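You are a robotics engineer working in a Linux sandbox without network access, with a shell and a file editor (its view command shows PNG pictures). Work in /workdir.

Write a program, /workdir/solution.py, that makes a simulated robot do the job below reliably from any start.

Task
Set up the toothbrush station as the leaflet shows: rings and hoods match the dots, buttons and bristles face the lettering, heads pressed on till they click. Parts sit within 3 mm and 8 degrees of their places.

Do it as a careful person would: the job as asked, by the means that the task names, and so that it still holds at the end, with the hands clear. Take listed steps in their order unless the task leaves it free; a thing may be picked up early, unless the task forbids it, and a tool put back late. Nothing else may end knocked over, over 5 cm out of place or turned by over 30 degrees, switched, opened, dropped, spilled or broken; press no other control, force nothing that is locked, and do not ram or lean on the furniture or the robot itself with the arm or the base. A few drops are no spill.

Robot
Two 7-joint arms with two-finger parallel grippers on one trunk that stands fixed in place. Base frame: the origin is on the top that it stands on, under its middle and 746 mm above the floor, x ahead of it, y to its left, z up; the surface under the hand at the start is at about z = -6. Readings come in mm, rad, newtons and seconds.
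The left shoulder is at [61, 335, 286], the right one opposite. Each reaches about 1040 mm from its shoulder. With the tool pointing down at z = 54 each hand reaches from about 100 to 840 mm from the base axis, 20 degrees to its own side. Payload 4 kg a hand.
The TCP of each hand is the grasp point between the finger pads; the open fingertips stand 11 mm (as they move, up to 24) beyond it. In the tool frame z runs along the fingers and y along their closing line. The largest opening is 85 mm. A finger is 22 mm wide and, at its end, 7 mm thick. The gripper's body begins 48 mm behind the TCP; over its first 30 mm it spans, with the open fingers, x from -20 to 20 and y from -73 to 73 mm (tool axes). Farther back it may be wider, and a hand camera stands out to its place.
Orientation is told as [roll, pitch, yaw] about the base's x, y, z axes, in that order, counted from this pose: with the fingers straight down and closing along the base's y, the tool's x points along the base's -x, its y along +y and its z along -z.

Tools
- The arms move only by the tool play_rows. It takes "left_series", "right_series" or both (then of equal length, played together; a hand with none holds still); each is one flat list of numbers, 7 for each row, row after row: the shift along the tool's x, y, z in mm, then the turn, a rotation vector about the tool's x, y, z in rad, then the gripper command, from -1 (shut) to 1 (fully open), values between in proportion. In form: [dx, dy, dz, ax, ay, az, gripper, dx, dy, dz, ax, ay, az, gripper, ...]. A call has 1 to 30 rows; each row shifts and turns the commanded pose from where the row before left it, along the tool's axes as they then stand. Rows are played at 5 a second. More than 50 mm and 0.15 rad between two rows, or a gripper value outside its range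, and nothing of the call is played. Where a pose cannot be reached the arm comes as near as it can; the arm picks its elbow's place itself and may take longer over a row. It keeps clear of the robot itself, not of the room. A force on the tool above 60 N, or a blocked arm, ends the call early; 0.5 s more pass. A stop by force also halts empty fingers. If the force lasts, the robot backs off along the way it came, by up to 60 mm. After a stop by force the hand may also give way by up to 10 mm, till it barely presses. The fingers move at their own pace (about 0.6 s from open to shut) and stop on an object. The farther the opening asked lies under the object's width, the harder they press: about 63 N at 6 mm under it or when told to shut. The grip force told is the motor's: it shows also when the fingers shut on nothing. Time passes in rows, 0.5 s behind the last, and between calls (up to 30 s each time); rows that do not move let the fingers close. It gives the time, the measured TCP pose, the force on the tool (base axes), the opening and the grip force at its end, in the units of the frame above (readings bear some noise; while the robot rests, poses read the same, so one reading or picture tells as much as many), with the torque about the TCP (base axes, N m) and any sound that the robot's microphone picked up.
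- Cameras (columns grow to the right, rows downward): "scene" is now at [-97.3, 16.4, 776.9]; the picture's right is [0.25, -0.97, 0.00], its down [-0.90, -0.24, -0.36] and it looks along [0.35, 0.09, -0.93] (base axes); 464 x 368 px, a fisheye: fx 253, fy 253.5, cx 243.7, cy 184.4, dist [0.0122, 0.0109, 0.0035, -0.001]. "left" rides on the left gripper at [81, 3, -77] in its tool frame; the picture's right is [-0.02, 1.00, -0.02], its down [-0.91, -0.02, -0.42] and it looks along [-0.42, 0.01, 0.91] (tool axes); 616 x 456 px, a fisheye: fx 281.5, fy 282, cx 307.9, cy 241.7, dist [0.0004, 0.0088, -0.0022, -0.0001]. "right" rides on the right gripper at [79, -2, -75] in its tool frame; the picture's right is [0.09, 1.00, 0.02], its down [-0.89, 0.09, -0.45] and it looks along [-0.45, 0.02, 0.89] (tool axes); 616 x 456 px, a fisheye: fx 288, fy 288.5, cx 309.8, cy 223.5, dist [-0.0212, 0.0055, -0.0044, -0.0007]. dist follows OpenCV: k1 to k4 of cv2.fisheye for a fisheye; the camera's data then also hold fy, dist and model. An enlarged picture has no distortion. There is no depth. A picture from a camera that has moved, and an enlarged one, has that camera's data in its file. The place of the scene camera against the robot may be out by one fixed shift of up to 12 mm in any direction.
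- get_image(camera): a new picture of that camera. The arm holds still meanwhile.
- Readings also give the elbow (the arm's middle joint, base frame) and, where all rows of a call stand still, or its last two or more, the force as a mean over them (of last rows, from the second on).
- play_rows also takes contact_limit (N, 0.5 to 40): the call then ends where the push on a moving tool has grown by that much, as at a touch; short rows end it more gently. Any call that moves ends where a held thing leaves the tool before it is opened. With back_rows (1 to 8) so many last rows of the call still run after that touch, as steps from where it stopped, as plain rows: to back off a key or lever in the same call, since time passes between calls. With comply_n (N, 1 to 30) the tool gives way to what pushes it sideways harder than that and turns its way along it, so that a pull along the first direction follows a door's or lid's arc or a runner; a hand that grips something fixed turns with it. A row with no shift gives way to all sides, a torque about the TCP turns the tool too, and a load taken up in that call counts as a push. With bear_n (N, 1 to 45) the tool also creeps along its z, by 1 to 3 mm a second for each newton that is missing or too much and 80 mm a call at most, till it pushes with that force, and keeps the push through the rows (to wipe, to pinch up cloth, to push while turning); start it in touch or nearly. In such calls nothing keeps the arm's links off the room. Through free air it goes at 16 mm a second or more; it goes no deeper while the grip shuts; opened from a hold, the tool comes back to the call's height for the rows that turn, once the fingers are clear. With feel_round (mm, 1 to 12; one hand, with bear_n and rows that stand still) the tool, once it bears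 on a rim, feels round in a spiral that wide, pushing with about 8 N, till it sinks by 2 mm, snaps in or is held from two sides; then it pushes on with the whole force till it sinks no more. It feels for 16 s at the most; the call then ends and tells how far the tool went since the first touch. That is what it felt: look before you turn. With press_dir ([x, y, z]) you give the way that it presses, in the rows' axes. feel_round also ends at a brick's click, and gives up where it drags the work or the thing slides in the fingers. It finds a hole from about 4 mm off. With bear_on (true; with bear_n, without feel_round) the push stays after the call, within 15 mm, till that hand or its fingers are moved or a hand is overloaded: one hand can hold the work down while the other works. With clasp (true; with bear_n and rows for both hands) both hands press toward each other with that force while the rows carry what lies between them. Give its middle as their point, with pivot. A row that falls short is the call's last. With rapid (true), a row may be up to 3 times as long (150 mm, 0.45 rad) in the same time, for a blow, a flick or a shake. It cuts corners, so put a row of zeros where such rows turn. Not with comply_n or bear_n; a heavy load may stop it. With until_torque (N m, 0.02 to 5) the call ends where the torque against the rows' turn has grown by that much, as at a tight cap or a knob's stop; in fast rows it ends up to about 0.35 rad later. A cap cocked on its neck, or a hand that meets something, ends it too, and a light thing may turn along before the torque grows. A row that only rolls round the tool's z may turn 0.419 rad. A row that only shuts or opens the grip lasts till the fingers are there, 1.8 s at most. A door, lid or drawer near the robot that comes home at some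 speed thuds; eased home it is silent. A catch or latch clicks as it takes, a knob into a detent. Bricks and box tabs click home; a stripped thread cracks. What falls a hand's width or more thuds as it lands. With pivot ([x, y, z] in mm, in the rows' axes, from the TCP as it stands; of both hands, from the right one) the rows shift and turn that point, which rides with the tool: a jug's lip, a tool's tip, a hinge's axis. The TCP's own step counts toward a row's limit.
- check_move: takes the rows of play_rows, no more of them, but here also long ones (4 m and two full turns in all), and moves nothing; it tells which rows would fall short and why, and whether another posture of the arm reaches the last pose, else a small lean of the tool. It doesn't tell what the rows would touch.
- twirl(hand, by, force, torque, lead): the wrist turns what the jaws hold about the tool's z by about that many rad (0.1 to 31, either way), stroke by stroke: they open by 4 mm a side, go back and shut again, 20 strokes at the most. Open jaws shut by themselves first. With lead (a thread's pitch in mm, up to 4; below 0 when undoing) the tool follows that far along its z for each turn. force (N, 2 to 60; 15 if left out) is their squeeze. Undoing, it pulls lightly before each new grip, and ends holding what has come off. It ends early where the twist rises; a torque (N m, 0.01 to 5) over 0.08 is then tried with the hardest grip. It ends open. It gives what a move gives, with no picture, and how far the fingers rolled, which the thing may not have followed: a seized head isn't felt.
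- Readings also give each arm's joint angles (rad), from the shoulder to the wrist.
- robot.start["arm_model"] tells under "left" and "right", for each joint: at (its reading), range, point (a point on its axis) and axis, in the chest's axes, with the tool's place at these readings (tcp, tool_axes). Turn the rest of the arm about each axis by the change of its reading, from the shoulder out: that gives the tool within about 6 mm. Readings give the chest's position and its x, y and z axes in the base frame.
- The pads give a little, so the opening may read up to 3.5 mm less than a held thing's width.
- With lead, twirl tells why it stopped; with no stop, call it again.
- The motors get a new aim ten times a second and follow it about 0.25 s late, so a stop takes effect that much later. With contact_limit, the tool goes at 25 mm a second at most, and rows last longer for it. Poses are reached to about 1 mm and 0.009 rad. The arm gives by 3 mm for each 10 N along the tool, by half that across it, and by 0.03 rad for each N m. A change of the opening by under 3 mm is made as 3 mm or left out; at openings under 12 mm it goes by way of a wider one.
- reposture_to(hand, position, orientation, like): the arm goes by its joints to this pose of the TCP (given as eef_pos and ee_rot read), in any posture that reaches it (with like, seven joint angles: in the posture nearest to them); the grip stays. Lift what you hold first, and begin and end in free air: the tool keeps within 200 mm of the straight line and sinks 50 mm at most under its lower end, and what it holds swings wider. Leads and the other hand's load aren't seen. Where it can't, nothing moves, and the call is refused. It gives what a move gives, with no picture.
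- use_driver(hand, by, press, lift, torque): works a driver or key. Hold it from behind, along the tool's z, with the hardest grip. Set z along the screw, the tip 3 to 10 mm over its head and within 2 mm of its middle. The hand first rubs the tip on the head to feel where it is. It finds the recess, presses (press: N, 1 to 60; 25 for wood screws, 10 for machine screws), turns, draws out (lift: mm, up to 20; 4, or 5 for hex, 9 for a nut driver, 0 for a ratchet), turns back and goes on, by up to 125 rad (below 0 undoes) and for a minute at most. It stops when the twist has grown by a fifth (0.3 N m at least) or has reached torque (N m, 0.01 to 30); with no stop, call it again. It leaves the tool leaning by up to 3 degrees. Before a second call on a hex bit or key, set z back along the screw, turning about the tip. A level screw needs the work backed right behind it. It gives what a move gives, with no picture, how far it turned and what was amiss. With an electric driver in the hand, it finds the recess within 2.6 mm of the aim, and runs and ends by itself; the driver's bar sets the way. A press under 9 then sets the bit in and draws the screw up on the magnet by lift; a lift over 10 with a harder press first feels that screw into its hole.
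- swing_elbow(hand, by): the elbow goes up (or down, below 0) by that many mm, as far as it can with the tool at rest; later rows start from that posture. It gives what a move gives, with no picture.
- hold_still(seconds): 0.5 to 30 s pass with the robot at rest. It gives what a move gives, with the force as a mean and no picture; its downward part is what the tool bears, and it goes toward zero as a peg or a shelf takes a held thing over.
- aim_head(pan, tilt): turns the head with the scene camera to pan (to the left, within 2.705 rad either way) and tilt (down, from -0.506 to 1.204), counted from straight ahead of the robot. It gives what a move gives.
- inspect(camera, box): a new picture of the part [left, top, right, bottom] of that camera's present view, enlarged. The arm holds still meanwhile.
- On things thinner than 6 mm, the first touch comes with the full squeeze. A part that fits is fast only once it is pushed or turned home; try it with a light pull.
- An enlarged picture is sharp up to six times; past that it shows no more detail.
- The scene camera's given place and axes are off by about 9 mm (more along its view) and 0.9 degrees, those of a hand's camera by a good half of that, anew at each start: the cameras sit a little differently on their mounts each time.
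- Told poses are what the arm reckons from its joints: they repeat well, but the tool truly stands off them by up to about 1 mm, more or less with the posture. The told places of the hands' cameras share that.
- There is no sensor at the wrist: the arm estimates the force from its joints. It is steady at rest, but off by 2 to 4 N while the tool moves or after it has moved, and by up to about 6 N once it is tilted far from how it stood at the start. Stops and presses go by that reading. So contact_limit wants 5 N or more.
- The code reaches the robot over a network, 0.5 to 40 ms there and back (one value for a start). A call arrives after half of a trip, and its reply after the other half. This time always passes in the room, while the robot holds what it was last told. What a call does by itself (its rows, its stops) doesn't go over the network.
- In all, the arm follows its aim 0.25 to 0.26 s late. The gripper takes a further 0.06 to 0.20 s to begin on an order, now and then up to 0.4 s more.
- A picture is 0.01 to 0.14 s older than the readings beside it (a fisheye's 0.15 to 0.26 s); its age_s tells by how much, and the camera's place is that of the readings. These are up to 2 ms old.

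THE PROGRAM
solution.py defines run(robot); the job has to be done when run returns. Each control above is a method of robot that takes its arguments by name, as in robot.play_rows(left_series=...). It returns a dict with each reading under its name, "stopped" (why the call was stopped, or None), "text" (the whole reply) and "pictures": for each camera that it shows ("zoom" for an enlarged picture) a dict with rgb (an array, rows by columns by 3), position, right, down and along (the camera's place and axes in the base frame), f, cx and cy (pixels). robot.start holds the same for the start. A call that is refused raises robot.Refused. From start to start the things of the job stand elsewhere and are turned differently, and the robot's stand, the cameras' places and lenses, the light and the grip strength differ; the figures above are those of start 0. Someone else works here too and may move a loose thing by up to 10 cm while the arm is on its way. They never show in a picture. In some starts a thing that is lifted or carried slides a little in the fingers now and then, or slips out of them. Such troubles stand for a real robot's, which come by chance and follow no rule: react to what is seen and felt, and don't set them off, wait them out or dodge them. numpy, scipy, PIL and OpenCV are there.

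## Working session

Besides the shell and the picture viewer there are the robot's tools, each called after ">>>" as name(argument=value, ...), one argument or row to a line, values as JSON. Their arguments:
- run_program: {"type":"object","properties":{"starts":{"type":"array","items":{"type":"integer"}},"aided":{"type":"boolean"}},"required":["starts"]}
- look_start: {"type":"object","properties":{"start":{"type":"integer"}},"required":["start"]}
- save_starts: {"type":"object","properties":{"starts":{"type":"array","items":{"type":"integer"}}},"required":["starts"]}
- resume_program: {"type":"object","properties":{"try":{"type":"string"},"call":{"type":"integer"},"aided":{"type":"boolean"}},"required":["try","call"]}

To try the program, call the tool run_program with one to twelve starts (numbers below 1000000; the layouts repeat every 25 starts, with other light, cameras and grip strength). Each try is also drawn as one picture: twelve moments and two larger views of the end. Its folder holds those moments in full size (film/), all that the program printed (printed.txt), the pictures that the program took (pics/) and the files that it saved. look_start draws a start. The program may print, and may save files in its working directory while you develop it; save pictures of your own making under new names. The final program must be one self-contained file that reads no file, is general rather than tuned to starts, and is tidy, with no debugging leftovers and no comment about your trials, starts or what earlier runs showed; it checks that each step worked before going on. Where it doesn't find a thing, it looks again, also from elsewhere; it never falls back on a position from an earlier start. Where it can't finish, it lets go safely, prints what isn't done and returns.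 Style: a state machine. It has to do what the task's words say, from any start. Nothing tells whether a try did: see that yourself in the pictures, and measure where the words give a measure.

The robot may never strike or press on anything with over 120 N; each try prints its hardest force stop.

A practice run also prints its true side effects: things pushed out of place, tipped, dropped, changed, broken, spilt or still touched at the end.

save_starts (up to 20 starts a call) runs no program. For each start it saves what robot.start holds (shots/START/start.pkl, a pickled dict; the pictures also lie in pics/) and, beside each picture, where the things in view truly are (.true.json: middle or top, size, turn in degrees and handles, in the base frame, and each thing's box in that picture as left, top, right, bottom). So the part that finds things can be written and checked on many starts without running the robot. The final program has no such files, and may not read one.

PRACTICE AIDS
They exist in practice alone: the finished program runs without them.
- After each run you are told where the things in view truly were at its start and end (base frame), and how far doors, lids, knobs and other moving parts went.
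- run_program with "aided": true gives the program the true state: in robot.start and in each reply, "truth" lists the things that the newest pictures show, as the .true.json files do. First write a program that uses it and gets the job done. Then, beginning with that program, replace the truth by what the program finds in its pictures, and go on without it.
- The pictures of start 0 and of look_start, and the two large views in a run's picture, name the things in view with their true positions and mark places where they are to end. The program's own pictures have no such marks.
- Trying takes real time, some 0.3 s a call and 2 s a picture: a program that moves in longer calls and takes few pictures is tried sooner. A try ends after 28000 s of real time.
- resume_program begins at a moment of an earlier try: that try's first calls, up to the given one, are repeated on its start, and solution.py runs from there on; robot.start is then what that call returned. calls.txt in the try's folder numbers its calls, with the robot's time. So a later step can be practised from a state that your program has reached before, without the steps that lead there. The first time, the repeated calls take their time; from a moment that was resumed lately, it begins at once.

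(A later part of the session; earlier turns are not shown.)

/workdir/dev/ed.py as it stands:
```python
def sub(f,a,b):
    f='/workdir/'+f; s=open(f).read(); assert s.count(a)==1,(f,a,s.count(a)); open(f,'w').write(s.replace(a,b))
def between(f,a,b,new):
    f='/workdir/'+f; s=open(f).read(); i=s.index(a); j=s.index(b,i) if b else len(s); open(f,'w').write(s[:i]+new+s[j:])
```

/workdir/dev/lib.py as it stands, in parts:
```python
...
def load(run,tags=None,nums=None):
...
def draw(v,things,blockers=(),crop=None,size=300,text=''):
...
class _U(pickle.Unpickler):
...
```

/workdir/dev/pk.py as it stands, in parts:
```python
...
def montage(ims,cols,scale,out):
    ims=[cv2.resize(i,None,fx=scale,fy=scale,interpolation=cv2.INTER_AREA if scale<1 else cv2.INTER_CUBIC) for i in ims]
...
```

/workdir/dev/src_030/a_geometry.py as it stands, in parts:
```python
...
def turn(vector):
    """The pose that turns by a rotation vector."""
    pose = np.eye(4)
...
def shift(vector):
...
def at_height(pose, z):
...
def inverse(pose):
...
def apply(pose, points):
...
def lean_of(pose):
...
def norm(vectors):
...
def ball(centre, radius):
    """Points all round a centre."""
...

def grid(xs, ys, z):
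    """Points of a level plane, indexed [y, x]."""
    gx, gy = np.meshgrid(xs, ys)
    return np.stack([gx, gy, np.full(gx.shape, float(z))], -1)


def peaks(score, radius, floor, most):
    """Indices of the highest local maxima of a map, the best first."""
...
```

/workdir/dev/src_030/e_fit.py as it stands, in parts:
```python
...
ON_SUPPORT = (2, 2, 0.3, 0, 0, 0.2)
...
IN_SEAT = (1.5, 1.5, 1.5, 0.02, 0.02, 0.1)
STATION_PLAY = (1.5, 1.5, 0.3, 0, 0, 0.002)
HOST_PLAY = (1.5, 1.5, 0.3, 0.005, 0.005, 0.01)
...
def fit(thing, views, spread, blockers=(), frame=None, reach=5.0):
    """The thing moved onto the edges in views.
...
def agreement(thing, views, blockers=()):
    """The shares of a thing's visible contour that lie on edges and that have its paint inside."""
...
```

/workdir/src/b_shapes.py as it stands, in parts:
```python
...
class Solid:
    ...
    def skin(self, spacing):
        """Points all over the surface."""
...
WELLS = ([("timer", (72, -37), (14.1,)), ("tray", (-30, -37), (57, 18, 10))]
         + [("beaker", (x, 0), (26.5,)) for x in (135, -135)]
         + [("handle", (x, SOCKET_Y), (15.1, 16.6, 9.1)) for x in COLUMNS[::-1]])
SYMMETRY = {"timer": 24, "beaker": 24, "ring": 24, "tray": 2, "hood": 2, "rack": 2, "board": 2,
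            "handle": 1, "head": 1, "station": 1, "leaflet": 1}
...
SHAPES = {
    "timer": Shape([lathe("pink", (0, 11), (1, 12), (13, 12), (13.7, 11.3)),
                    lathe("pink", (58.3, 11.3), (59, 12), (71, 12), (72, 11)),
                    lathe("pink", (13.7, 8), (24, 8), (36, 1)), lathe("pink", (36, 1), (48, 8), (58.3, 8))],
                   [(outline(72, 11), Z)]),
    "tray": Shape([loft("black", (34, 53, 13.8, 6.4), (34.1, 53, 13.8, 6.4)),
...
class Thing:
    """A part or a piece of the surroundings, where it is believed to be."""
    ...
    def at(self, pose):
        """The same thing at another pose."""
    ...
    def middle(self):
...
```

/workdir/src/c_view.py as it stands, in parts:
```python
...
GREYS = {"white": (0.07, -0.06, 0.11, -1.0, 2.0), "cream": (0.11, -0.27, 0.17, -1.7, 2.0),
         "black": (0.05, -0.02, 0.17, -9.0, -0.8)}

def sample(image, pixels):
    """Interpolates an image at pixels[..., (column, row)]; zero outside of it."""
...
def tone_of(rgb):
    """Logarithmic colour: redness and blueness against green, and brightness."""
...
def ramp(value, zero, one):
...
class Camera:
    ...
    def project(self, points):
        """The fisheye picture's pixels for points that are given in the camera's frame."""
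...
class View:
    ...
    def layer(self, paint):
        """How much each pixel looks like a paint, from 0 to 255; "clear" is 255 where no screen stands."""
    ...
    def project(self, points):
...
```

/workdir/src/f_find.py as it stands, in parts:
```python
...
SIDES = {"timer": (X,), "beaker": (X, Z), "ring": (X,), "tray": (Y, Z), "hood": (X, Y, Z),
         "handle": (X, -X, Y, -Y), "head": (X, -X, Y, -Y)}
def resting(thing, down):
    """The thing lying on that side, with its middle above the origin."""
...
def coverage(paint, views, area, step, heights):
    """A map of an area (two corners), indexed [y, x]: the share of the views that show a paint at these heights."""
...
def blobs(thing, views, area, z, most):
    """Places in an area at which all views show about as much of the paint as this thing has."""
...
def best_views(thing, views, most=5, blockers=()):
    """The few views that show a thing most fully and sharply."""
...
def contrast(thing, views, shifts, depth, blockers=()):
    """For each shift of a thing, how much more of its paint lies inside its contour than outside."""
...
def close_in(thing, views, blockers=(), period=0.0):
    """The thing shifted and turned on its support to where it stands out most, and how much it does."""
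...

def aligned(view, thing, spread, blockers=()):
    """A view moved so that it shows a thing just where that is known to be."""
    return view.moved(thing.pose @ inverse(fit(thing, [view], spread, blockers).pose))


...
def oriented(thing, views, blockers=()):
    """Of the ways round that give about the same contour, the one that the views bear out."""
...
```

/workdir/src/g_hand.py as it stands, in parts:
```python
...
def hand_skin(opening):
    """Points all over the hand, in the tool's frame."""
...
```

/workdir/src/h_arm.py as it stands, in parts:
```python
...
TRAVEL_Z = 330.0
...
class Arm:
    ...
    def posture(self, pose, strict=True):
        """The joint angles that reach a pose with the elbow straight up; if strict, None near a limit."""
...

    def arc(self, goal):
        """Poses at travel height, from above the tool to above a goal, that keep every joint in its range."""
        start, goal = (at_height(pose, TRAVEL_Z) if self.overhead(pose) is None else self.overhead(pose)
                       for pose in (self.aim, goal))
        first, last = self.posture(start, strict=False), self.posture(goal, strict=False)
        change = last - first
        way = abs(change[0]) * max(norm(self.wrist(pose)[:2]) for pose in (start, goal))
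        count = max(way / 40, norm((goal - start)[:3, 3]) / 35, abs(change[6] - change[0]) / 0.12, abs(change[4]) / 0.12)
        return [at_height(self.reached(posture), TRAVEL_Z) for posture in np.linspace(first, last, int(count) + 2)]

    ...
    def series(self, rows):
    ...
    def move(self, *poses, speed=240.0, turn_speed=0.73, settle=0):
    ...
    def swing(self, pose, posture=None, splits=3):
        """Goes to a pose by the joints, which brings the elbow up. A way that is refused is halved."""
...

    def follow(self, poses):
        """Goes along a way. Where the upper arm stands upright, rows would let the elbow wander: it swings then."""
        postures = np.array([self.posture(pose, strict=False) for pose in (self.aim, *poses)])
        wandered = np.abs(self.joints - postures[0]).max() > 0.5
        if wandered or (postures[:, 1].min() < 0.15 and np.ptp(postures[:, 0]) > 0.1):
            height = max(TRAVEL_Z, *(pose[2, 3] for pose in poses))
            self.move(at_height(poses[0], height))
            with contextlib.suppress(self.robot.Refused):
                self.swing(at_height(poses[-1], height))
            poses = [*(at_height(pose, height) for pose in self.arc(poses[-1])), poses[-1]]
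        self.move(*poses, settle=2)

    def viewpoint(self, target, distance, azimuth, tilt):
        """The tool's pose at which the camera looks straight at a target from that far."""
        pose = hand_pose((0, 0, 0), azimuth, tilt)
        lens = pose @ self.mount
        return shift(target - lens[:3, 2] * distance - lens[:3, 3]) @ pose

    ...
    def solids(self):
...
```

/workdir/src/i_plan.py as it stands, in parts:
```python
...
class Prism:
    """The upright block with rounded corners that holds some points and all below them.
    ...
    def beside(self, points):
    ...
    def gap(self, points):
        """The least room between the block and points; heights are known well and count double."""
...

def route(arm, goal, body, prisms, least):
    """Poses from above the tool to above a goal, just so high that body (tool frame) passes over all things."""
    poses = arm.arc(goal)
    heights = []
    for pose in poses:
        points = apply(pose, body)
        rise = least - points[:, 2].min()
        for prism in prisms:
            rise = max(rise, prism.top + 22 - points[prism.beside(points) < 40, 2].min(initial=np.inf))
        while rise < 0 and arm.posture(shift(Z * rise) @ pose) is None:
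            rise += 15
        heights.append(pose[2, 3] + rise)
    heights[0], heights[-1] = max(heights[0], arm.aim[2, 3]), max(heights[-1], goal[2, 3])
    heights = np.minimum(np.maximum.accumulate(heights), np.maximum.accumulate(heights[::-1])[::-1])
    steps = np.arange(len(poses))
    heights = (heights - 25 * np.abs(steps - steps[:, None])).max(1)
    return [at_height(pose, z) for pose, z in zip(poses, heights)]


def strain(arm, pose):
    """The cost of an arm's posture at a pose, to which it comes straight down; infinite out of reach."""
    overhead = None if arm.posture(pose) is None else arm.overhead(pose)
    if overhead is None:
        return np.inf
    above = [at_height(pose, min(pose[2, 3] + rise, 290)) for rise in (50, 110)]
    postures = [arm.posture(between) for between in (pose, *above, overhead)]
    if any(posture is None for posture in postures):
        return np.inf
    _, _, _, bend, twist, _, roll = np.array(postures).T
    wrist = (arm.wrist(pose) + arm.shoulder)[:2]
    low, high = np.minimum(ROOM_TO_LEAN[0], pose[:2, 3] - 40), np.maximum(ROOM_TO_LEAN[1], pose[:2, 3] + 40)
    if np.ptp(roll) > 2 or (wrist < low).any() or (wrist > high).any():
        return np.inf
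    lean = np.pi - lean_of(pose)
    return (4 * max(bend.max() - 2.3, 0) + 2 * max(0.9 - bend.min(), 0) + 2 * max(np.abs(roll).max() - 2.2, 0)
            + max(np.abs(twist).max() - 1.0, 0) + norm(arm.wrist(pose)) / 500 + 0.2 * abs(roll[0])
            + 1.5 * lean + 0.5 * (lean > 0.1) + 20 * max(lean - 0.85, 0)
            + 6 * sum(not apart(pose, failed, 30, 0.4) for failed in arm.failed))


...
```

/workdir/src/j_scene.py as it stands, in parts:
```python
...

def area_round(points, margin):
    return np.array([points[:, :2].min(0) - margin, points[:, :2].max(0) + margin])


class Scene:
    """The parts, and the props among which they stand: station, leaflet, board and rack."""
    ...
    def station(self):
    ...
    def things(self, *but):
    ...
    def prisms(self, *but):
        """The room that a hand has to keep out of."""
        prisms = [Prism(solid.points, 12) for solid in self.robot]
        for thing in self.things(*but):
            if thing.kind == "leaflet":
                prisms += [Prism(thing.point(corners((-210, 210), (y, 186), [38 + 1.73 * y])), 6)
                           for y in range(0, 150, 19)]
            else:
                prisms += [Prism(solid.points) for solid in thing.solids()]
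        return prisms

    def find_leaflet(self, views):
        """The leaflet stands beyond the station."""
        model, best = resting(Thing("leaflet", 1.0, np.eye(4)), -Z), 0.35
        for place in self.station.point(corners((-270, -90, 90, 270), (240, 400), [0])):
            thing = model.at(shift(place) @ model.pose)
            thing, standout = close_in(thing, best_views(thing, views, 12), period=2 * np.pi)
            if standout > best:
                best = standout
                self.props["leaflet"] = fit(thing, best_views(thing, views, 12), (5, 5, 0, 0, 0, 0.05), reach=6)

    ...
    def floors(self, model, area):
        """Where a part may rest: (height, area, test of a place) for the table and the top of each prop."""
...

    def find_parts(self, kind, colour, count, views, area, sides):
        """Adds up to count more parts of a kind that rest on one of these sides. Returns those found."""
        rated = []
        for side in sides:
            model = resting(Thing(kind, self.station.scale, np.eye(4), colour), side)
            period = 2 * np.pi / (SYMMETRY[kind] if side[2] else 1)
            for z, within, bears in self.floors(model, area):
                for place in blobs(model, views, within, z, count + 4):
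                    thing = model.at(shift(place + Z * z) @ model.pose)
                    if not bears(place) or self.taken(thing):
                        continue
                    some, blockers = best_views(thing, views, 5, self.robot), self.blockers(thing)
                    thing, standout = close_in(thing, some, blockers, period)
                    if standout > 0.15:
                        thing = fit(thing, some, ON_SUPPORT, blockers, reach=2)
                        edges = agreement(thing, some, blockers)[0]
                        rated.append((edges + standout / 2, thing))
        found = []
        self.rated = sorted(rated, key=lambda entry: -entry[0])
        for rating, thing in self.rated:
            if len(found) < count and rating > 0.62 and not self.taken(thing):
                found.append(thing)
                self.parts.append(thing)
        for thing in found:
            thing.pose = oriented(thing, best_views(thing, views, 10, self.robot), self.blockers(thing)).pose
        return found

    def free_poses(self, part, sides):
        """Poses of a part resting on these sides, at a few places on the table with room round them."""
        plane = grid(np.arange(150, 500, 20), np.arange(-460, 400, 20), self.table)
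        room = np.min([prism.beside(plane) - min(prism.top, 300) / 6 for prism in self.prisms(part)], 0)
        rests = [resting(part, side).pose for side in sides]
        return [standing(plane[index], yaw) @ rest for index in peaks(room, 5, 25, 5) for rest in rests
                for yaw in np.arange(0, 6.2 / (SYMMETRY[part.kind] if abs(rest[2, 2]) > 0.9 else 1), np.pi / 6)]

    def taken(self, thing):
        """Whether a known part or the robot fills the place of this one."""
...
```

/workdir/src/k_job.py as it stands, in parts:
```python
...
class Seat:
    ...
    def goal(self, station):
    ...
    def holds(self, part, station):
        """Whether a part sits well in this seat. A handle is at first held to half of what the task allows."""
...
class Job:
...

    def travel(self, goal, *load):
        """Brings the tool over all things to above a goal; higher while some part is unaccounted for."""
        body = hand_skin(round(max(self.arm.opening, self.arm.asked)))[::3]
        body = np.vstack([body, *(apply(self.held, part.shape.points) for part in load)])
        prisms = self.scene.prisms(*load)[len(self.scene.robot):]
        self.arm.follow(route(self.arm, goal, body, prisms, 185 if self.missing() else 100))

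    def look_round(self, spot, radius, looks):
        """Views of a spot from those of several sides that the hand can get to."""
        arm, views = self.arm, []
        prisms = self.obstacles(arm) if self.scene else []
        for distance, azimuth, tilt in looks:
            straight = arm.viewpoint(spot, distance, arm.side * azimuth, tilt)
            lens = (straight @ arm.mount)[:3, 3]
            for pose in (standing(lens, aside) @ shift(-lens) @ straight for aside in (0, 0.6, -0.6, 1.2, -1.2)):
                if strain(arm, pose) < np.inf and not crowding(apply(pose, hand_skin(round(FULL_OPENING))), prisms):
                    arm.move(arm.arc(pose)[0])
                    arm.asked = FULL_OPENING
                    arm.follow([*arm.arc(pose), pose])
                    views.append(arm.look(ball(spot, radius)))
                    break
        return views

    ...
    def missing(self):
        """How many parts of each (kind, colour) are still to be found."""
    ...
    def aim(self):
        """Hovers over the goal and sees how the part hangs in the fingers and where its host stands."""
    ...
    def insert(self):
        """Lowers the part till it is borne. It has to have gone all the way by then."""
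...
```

View /workdir/pics/a.png

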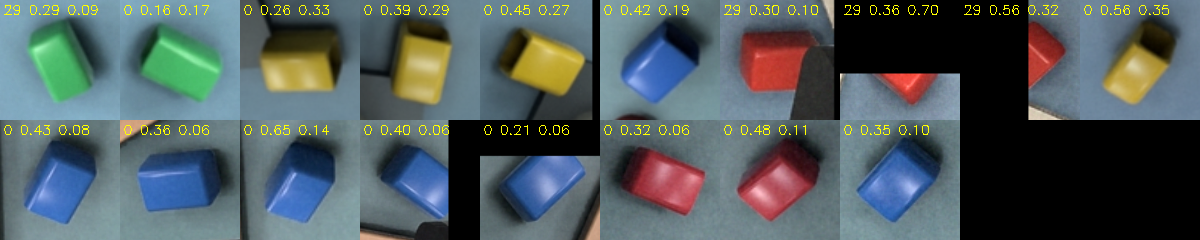

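```bash
cd /workdir && cp -r src dev/src_034 && python - <<'E'
import sys; sys.path.insert(0,'dev')
from ed import *
# ---- routes
between('src/i_plan.py','def route(arm','def strain','''def route(arm, goal, body, prisms, least, via=()):
    """Poses from above the tool to above a goal, just so high that body (tool frame) passes over all things."""
    poses = arm.arc(goal)
    if len(via):
        knots = np.vstack([arm.aim[:3, 3], via, goal[:3, 3]])[:, :2]
        ways = np.r_[0, np.cumsum(norm(np.diff(knots, axis=0)))]
        poses = arm.arc(goal, ways[-1] / 35)
        for pose, way in zip(poses, np.linspace(0, ways[-1], len(poses))):
            pose[:2, 3] = [np.interp(way, ways, column) for column in knots.T]
    heights = []
    for pose in poses:
        points = apply(pose, body)
        rise = least - points[:, 2].min()
        for prism in prisms:
            rise = max(rise, prism.top + 22 - points[prism.beside(points) < 35, 2].min(initial=np.inf))
        while rise < 0 and arm.posture(shift(Z * rise) @ pose) is None:
            rise += 15
        heights.append(pose[2, 3] + rise)
    heights[0], heights[-1] = max(heights[0], arm.aim[2, 3]), max(heights[-1], goal[2, 3])
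    steps = np.arange(len(poses))
    heights = (heights - 50 * np.abs(steps - steps[:, None])).max(1)
    return [at_height(pose, z) for pose, z in zip(poses, heights)]


''')
sub('src/h_arm.py','''    def arc(self, goal):''','''    def arc(self, goal, least=0):''')
sub('src/h_arm.py','''        count = max(way / 40, norm((goal - start)[:3, 3]) / 35, abs(change[6] - change[0]) / 0.12, abs(change[4]) / 0.12)''',
'''        angle = max(abs(change[6] - change[0]), abs(change[4]))
        count = max(least, way / 40, norm((goal - start)[:3, 3]) / 35, angle / 0.12)''')
between('src/h_arm.py','    def follow(self, poses):','    def viewpoint','''    def manages(self, poses):
        """Whether rows would get the tool through these poses."""
        rows = self.rows(poses[::-(len(poses) // 30 + 1)][::-1], 1e4, 20)
        return not rows or "fall short" not in self.robot.check_move(**self.series(rows))["text"]

    def follow(self, poses, loaded=False):
        """Goes along a way. Where the upper arm stands upright, rows let the elbow wander: an empty hand swings then."""
        postures = np.array([self.posture(pose, strict=False) for pose in (self.aim, *poses)])
        wanders = (np.abs(self.joints - postures[0]).max() > 0.4
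                   or (postures[:, 1].min() < 0.15 and np.ptp(postures[:, 0]) > 0.1))
        if not self.manages(poses) if loaded else wanders:
            height = max(TRAVEL_Z, *(pose[2, 3] for pose in poses))
            self.move(at_height(poses[0], height))
            with contextlib.suppress(self.robot.Refused):
                self.swing(at_height(poses[-1], height))
            poses = [*(at_height(pose, height) for pose in self.arc(poses[-1])), poses[-1]]
        self.move(*poses, settle=2)

''')
between('src/k_job.py','    def travel(self, goal, *load):','    def look_round','''    def travel(self, goal, *load):
        """Brings the tool over all things to above a goal; higher while a tall part is unaccounted for.

        A load is carried low, and as little as may be over places from which it would be hard to get back."""
        arm, scene = self.arm, self.scene
        body = np.vstack([hand_skin(round(max(arm.opening, arm.asked)))[::3],
                          *(apply(self.held, part.shape.points) for part in load)])
        prisms = scene.prisms(*load)[len(scene.robot):]
        least = scene.table + max([45 if load else 105] + [2 * SHAPES[kind].radius + 30 for kind, _ in self.missing()])
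        direct, *others = [route(arm, goal, body, prisms, least, via)
                           for via in (scene.courses(arm.aim[:3, 3], goal[:3, 3]) if load else [()])]
        others = [poses for poses in others if all(arm.posture(pose) is not None for pose in poses)]
        arm.follow(min([direct, *others], key=lambda poses: scene.risk(poses, body)), bool(load))

''')
sub('src/j_scene.py','Prism(solid.points, 12) for solid in self.robot]','Prism(solid.points, 7) for solid in self.robot]')
sub('src/j_scene.py','''    def find_leaflet(self, views):''','''    def courses(self, start, goal):
        """Points to go by from a start to a goal: none, or such that lead along the station's front or back."""
        (start_x, *_), (goal_x, *_) = apply(inverse(self.station.pose), [start, goal])
        yield ()
        for y in (-110, 115):
            via = apply(self.station.pose, [(np.clip(start_x, -215, 215), y, 0), (goal_x, y, 0)])
            yield from (via, via[1:])

    def risk(self, poses, body):
        """How bad a way is for a load: its length, with more weight where it is high or above an awkward place."""
        spots = np.array(poses)[:, :3, 3]
        posts = [Prism(solid.points) for solid in self.robot]
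        props = [Prism(self.props[kind].points()) for kind in self.props.keys() & {"station", "leaflet"}]
        room = np.min([post.beside(spots) - 40 for post in posts] + [prop.beside(spots) for prop in props], 0)
        weights = 0.1 + spots[:, 2] / 1000 + ramp(room, 50, 0)
        grazes = any(post.gap(apply(pose, body)) < 12 for pose in poses[1:-1] for post in posts)
        return norm(np.diff(spots, axis=0)) @ weights[1:] + 1000 * grazes

    def relief(self, points):
        """The heights of what lies under points, wells and open vessels included."""
        heights = np.full(points.shape[:-1], self.table)
        for thing in self.things():
            for prism in (Prism(solid.points, -1.5) for solid in thing.solids()):
                inside = prism.beside(points)
                tops = np.where(inside < 0, prism.top, self.table)
                if thing.kind in ("tray", "beaker") and lean_of(thing.pose) < 0.3:
                    tops[inside < -1] = thing.bottom + 2
                for rim, _ in thing.shape.marks[-len(WELLS):] if thing.kind in ("station", "rack") else ():
                    tops[Prism(apply(thing.pose, rim), 1.5).beside(points) < 0] -= 21 * thing.scale
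                heights = np.maximum(heights, tops)
        return heights

    def find_leaflet(self, views):''')
# ---- finder
between('src/j_scene.py','    def find_parts(self','    def free_poses','''    def flat_guesses(self, model, count, views, area, sides):
        """Where a part may lie on one of these sides."""
        for side in sides:
            model = resting(model, side)
            period = 2 * np.pi / (SYMMETRY[model.kind] if side[2] else 1)
            for z, within, bears in self.floors(model, area):
                for place in blobs(model, views, within, z, count + 4):
                    thing = model.at(shift(place + Z * z) @ model.pose)
                    if bears(place) and not self.taken(thing):
                        thing, standout = close_in(thing, best_views(thing, views, 5, self.robot), self.blockers(thing), period)
                        if standout > 0.15:
                            yield thing

    def rated(self, thing, views, spread):
        """A guess fitted to the views, and how well they bear it out."""
        views, blockers = best_views(thing, views, 5, self.robot), self.blockers(thing)
        thing = fit(thing, views, spread, blockers, reach=2 * spread[2] + 1.5)
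        standout = contrast(thing, views, np.zeros((1, 3)), 1.2, blockers)[0]
        return agreement(thing, views, blockers)[0] + standout / 2, thing

    def adopt(self, rated, count, least, views):
        """Adds up to count of the best rated things to the parts, and returns them."""
        found = []
        for rating, thing in sorted(rated, key=lambda entry: -entry[0]):
            if len(found) < count and rating > least and not self.taken(thing):
                thing.pose = oriented(thing, best_views(thing, views, 10, self.robot), self.blockers(thing)).pose
                found.append(thing)
                self.parts.append(thing)
        return found

''')
sub('src/f_find.py','''def aligned(view''','''def paint_cloud(thing, views, area, step, height, relief):
    """The relief of an area, and a block of cells [z, y, x] on it: how many views show a thing's paint there."""
    paints = ("white", "bright") if thing.paint == "white" else (thing.paint,)
    xs, ys = (low + step * np.arange(int((high - low) / step) + 1) for low, high in area.T)
    ground = relief(grid(xs, ys, 0))
    return ground, np.array([np.mean([coverage(paint, views, area, step, [z]) for paint in paints], 0) ** 3 * (z > ground)
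                             for z in ground.min() + np.arange(0, height, step)])


def tumbled(thing, views, place, relief):
    """Guesses near a place, turned any way and let down on the relief, that best fill the thing's paint in the views."""
    radius, random = thing.shape.radius, np.random.default_rng(0)
    step, area = max(radius / 30, 1.5), area_round(place[None], 2 * radius + 15)
    ground, cloud = paint_cloud(thing, views, area, step, 2 * radius + 40, relief)
    painted = [solid for solid in thing.shape.solids if solid.paint != "steel" or thing.kind == "tray"]
    points = random.uniform(thing.shape.points.min(0) - 7, thing.shape.points.max(0) + 7, (4000, 3))
    core, near, far = (np.any([solid.holds(points, margin) for solid in painted], 0) for margin in (-0.5, 2, 7))
    probes = np.vstack([points[core][:60], points[far & ~near][:60]]) - thing.shape.middle
    feet = np.vstack([solid.skin(radius / 5) for solid in thing.shape.solids]) - thing.shape.middle

    def cells(spots):
        return tuple(np.clip((spots - area[0]) / step + 0.5, 0, np.array(ground.shape[::-1]) - 1).astype(int).T[::-1])

    for _ in range(6):
        turns = Rotation.from_quat(random.normal(size=(600, 4)))
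        spots = place + random.normal(size=(600, 3)) * radius / 3
        for scatter in 0.5 * 0.72 ** np.arange(10):
            soles, samples = (spots[:, None] + some @ turns.inv().as_matrix() for some in (feet, probes))
            spots[:, 2] += (rise := (ground[cells(soles[..., :2])].T - soles[..., 2]).max(1))
            levels = np.clip((samples[..., 2].T + rise - ground.min()) / step + 0.5, 0, len(cloud) - 1).astype(int)
            inside, outside = cloud[(levels, *cells(samples[..., :2]))].reshape(2, 60, -1).mean(1)
            order = np.argsort(0.6 * outside - inside + 0.002 * spots[:, 2])
            pose = shift(spots[order[0]]) @ turn(turns[order[0]].as_rotvec()) @ shift(-thing.shape.middle)
            kept = np.repeat(order[:10], 20)
            turns = Rotation.from_rotvec(random.normal(size=(200, 3)) * scatter) * turns[kept]
            spots = spots[kept] + random.normal(size=(200, 3)) * scatter * radius / 3
        yield thing.at(pose)


def strays(thing, views, area, relief):
    """Guesses of where in an area a thing has come to lie or lean, whichever way."""
    step = 4.0
    ground, cloud = paint_cloud(thing, views, area, step, 70, relief)
    score = cv2.GaussianBlur(cloud.max(0), (0, 0), 1.2) - cv2.GaussianBlur(cloud.max(0), (0, 0), 6)
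    for index in peaks(score, int(thing.shape.radius / step / 1.5), 0.03, 6):
        place = np.r_[area[0] + step * np.array(index[::-1]), ground[index]]
        yield from tumbled(thing, best_views(thing.at(shift(place)), views, 6), place, relief)


def aligned(view''')
sub('src/j_scene.py','''def area_round(points, margin):
    return np.array([points[:, :2].min(0) - margin, points[:, :2].max(0) + margin])


''','')
sub('src/a_geometry.py','''def grid(xs''','''def area_round(points, margin):
    return np.array([points[:, :2].min(0) - margin, points[:, :2].max(0) + margin])


def grid(xs''')
sub('src/c_view.py','''         "black": (0.05, -0.02, 0.17, -9.0, -0.8)}''','''         "bright": (0.07, -0.06, 0.11, 0.2, 2.0), "black": (0.05, -0.02, 0.17, -9.0, -0.8)}''')
sub('src/e_fit.py','''STATION_PLAY =''','''ANY_WAY = (2, 2, 2, 0.08, 0.08, 0.1)
STATION_PLAY =''')
E
cd dev; cat > b12.py <<'E'
from lib import *
import re,warnings; warnings.simplefilter('ignore')
def cases(pat):
  for f in sorted(glob.glob(f'/workdir/runs/{pat}/job*_SEARCH.pkl')):
    run=f.split('/')[3]; n=int(f.split('job')[-1][:4]); j=_U(open(f,'rb')).load()
    V=load(run,['SEARCH'],range(n,n+24))[:4]
    if V and j.lost: yield run,n,j,V
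from lib import _U
def verdict(t,V):
    c=[x for v in V for x in v.truth if x['name'].endswith(str(t))]
    return '%.0f'%min(norm(t.middle-x['centre']) for x in c) if c else '?'
if __name__=='__main__':
  I=[]
  for run,n,j,V in cases(sys.argv[1]):
    if sys.argv[2:] and str(n) not in sys.argv[2:]: continue
    p=j.lost[-1]; S=j.scene; area=area_round(p.middle[None]*(1,1,0),170); m=Thing(p.kind,p.scale,np.eye(4),p.colour); t0=time.time()
    A=sorted([S.rated(g,V,ON_SUPPORT) for g in S.flat_guesses(m,1,V,area,(-Z,*SIDES[p.kind]))],key=lambda e:-e[0]); t1=time.time()
    B=sorted([S.rated(g,V,ANY_WAY) for g in strays(m,V,area,S.relief) if not S.taken(g)],key=lambda e:-e[0])
    s=''
    for R in A,B:
        R=[r for r in R if not S.taken(r[1])]
        far=[r for r in R if norm(r[1].middle-R[0][1].middle)>p.shape.radius]
        s+=' | '+('%.2f d%s L%.0f'%(R[0][0],verdict(R[0][1],V),np.degrees(lean_of(R[0][1].pose))) if R else '-')+(' (%.2f)'%far[0][0] if far else '')
    print(run[-2:],n,p,s,'%.0f+%.0fs'%(t1-t0,time.time()-t1),flush=True)
E
timeout 560 python b12.py '034*'
```

```text
Traceback (most recent call last):
  File "/workdir/dev/b12.py", line 17, in <module>
    A=sorted([S.rated(g,V,ON_SUPPORT) for g in S.flat_guesses(m,1,V,area,(-Z,*SIDES[p.kind]))],key=lambda e:-e[0]); t1=time.time()
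              ~~~~~~~^^^^^^^^^^^^^^^^
TypeError: 'list' object is not callable
```

```bash
cd /workdir && sed -i 's/def rated(self, thing/def appraise(self, thing/' src/j_scene.py && cd dev && sed -i 's/S.rated(/S.appraise(/' b12.py && (timeout 560 python b12.py '034_start2*' > /tmp/o1 2>&1 & timeout 560 python b12.py '034_start3*' > /tmp/o2 2>&1; wait; cat /tmp/o1 /tmp/o2)
```

```text
25 1186 blue ring  | 0.62 d19 L0 | 0.62 d19 L85 0+0s
25 1279 green hood  | 1.20 d1 L0 | 1.22 d3 L3 (0.05) 1+1s
26 377 handle  | 1.28 d1 L90 (0.31) | 0.88 d9 L91 (0.73) 2+3s
26 587 yellow ring  | 1.17 d1 L0 (0.51) | 1.21 d1 L7 (0.55) 0+1s
26 766 green hood  | 1.19 d1 L0 (0.47) | 1.21 d1 L2 (0.42) 1+1s
27 117 timer  | - | - 0+0s
27 207 tray  | 0.63 d5 L0 (0.33) | 0.45 d12 L144 (0.19) 3+3s
27 692 beaker  | 1.30 d1 L87 (0.32) | 0.60 d14 L100 (0.34) 1+3s
27 965 beaker  | 1.38 d1 L87 | 1.39 d0 L87 (0.16) 0+2s
28 119 timer  | 0.45 d36 L0 (0.38) | 1.29 d1 L89 (0.36) 1+2s
28 913 handle  | 1.36 d1 L90 (0.55) | 0.95 d8 L88 (0.42) 7+4s
28 1325 yellow hood  | 1.18 d1 L0 | 0.95 d1 L177 1+0s
28 1376 red hood  | 1.27 d1 L90 | 0.75 d7 L157 0+0s
29 117 timer  | 0.49 d22 L0 | 1.31 d1 L180 (0.22) 1+3s
29 206 tray  | 1.00 d1 L0 (0.51) | 0.99 d1 L1 (0.71) 2+3s
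29 1491 yellow hood  | 0.94 d1 L90 | 1.03 d1 L93 0+0s
31 166 beaker  | 1.25 d2 L87 (0.37) | 0.77 d1 L95 (0.40) 1+3s
31 444 handle  | 1.29 d2 L90 (0.46) | 1.08 d2 L92 (0.30) 5+2s
31 646 red ring  | 1.24 d1 L0 (0.47) | 1.18 d2 L179 (0.67) 1+1s
31 865 blue hood  | 1.27 d2 L90 | 0.64 d4 L85 0+0s
31 893 green hood  | 0.48 d288 L0 | 0.45 d289 L88 2+0s
31 1004 red hood  | 1.30 d2 L90 (0.52) | 1.15 d1 L90 (0.43) 2+1s
32 116 timer  | 0.44 d35 L0 (0.43) | 1.25 d1 L91 (0.64) 1+1s
32 208 tray  | 0.84 d11 L88 (0.60) | 0.94 d3 L90 (0.44) 2+3s
32 487 beaker  | 1.18 d2 L0 | 0.82 d5 L175 (0.36) 0+3s
32 590 beaker  | 1.33 d1 L87 (0.47) | 1.28 d1 L87 (0.32) 0+3s
32 1014 green ring  | 1.25 d1 L0 (0.48) | 0.71 d3 L82 (0.54) 0+1s
32 1194 green ring  | 1.22 d1 L0 (0.30) | 0.73 d4 L78 (0.39) 0+1s
34 344 handle  | 0.48 d44 L90 (0.46) | 0.90 d8 L103 (0.16) 6+4s
34 558 handle  | 0.88 d3 L90 (0.26) | 1.00 d17 L93 (0.85) 4+3s
34 785 handle  | 1.20 d0 L0 (0.53) | 0.39 d41 L90 (0.20) 4+4s
34 1685 handle  | 0.46 d64 L90 (0.35) | 1.09 d2 L72 (0.51) 7+3s
34 1955 head  | 1.31 d? L0 (0.46) | 1.29 d? L0 (0.43) 9+3s
34 2196 head  | 0.42 d? L0 (0.42) | 1.25 d? L88 (0.43) 4+3s
```

```bash
cd /workdir/dev && cat > t25.py <<'E'
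from b12 import *
I=[]
for run,n,j,V in cases('034_start2[57]'):
    if n==1186: P,r,c=np.array((281,-105,34.)),30,'blue'
    elif n==207: P,r,c=np.array((397,-411,6.)),60,'black'
    else: continue
    for v in V[:3]:
        I.append(draw(v,[],(),ball(P,r),160)); R=v.raw; v.raw=np.dstack([v.layer(c)]*3); I.append(draw(v,[],(),ball(P,r),160)); v.raw=R
        print(n,(tone_of(sample(v.rgb,v.project(P+np.array([(9,0,4),(-9,0,4),(0,9,4.)]))))-v.camera.white).ravel())
montage(I,6,1,'/workdir/pics/a.png')
E
python t25.py
```

```text
1186 [-0.35  0.37 -0.68 -0.39  0.43 -0.7  -0.32  0.37 -0.73]
1186 [-0.29  0.37 -0.54 -0.23  0.33 -0.45 -0.13  0.29 -0.32]
1186 [-0.43  0.42 -0.71 -0.37  0.41 -0.56 -0.38  0.38 -0.63]
207 [ 0.04 -0.02 -0.89  0.08 -0.01 -0.46  0.07 -0.   -0.81]
207 [ 0.03 -0.02 -0.97  0.08 -0.01 -0.5   0.04 -0.05 -0.83]
207 [ 0.06 -0.02 -1.01  0.09 -0.03 -0.36  0.04 -0.05 -0.9 ]
```

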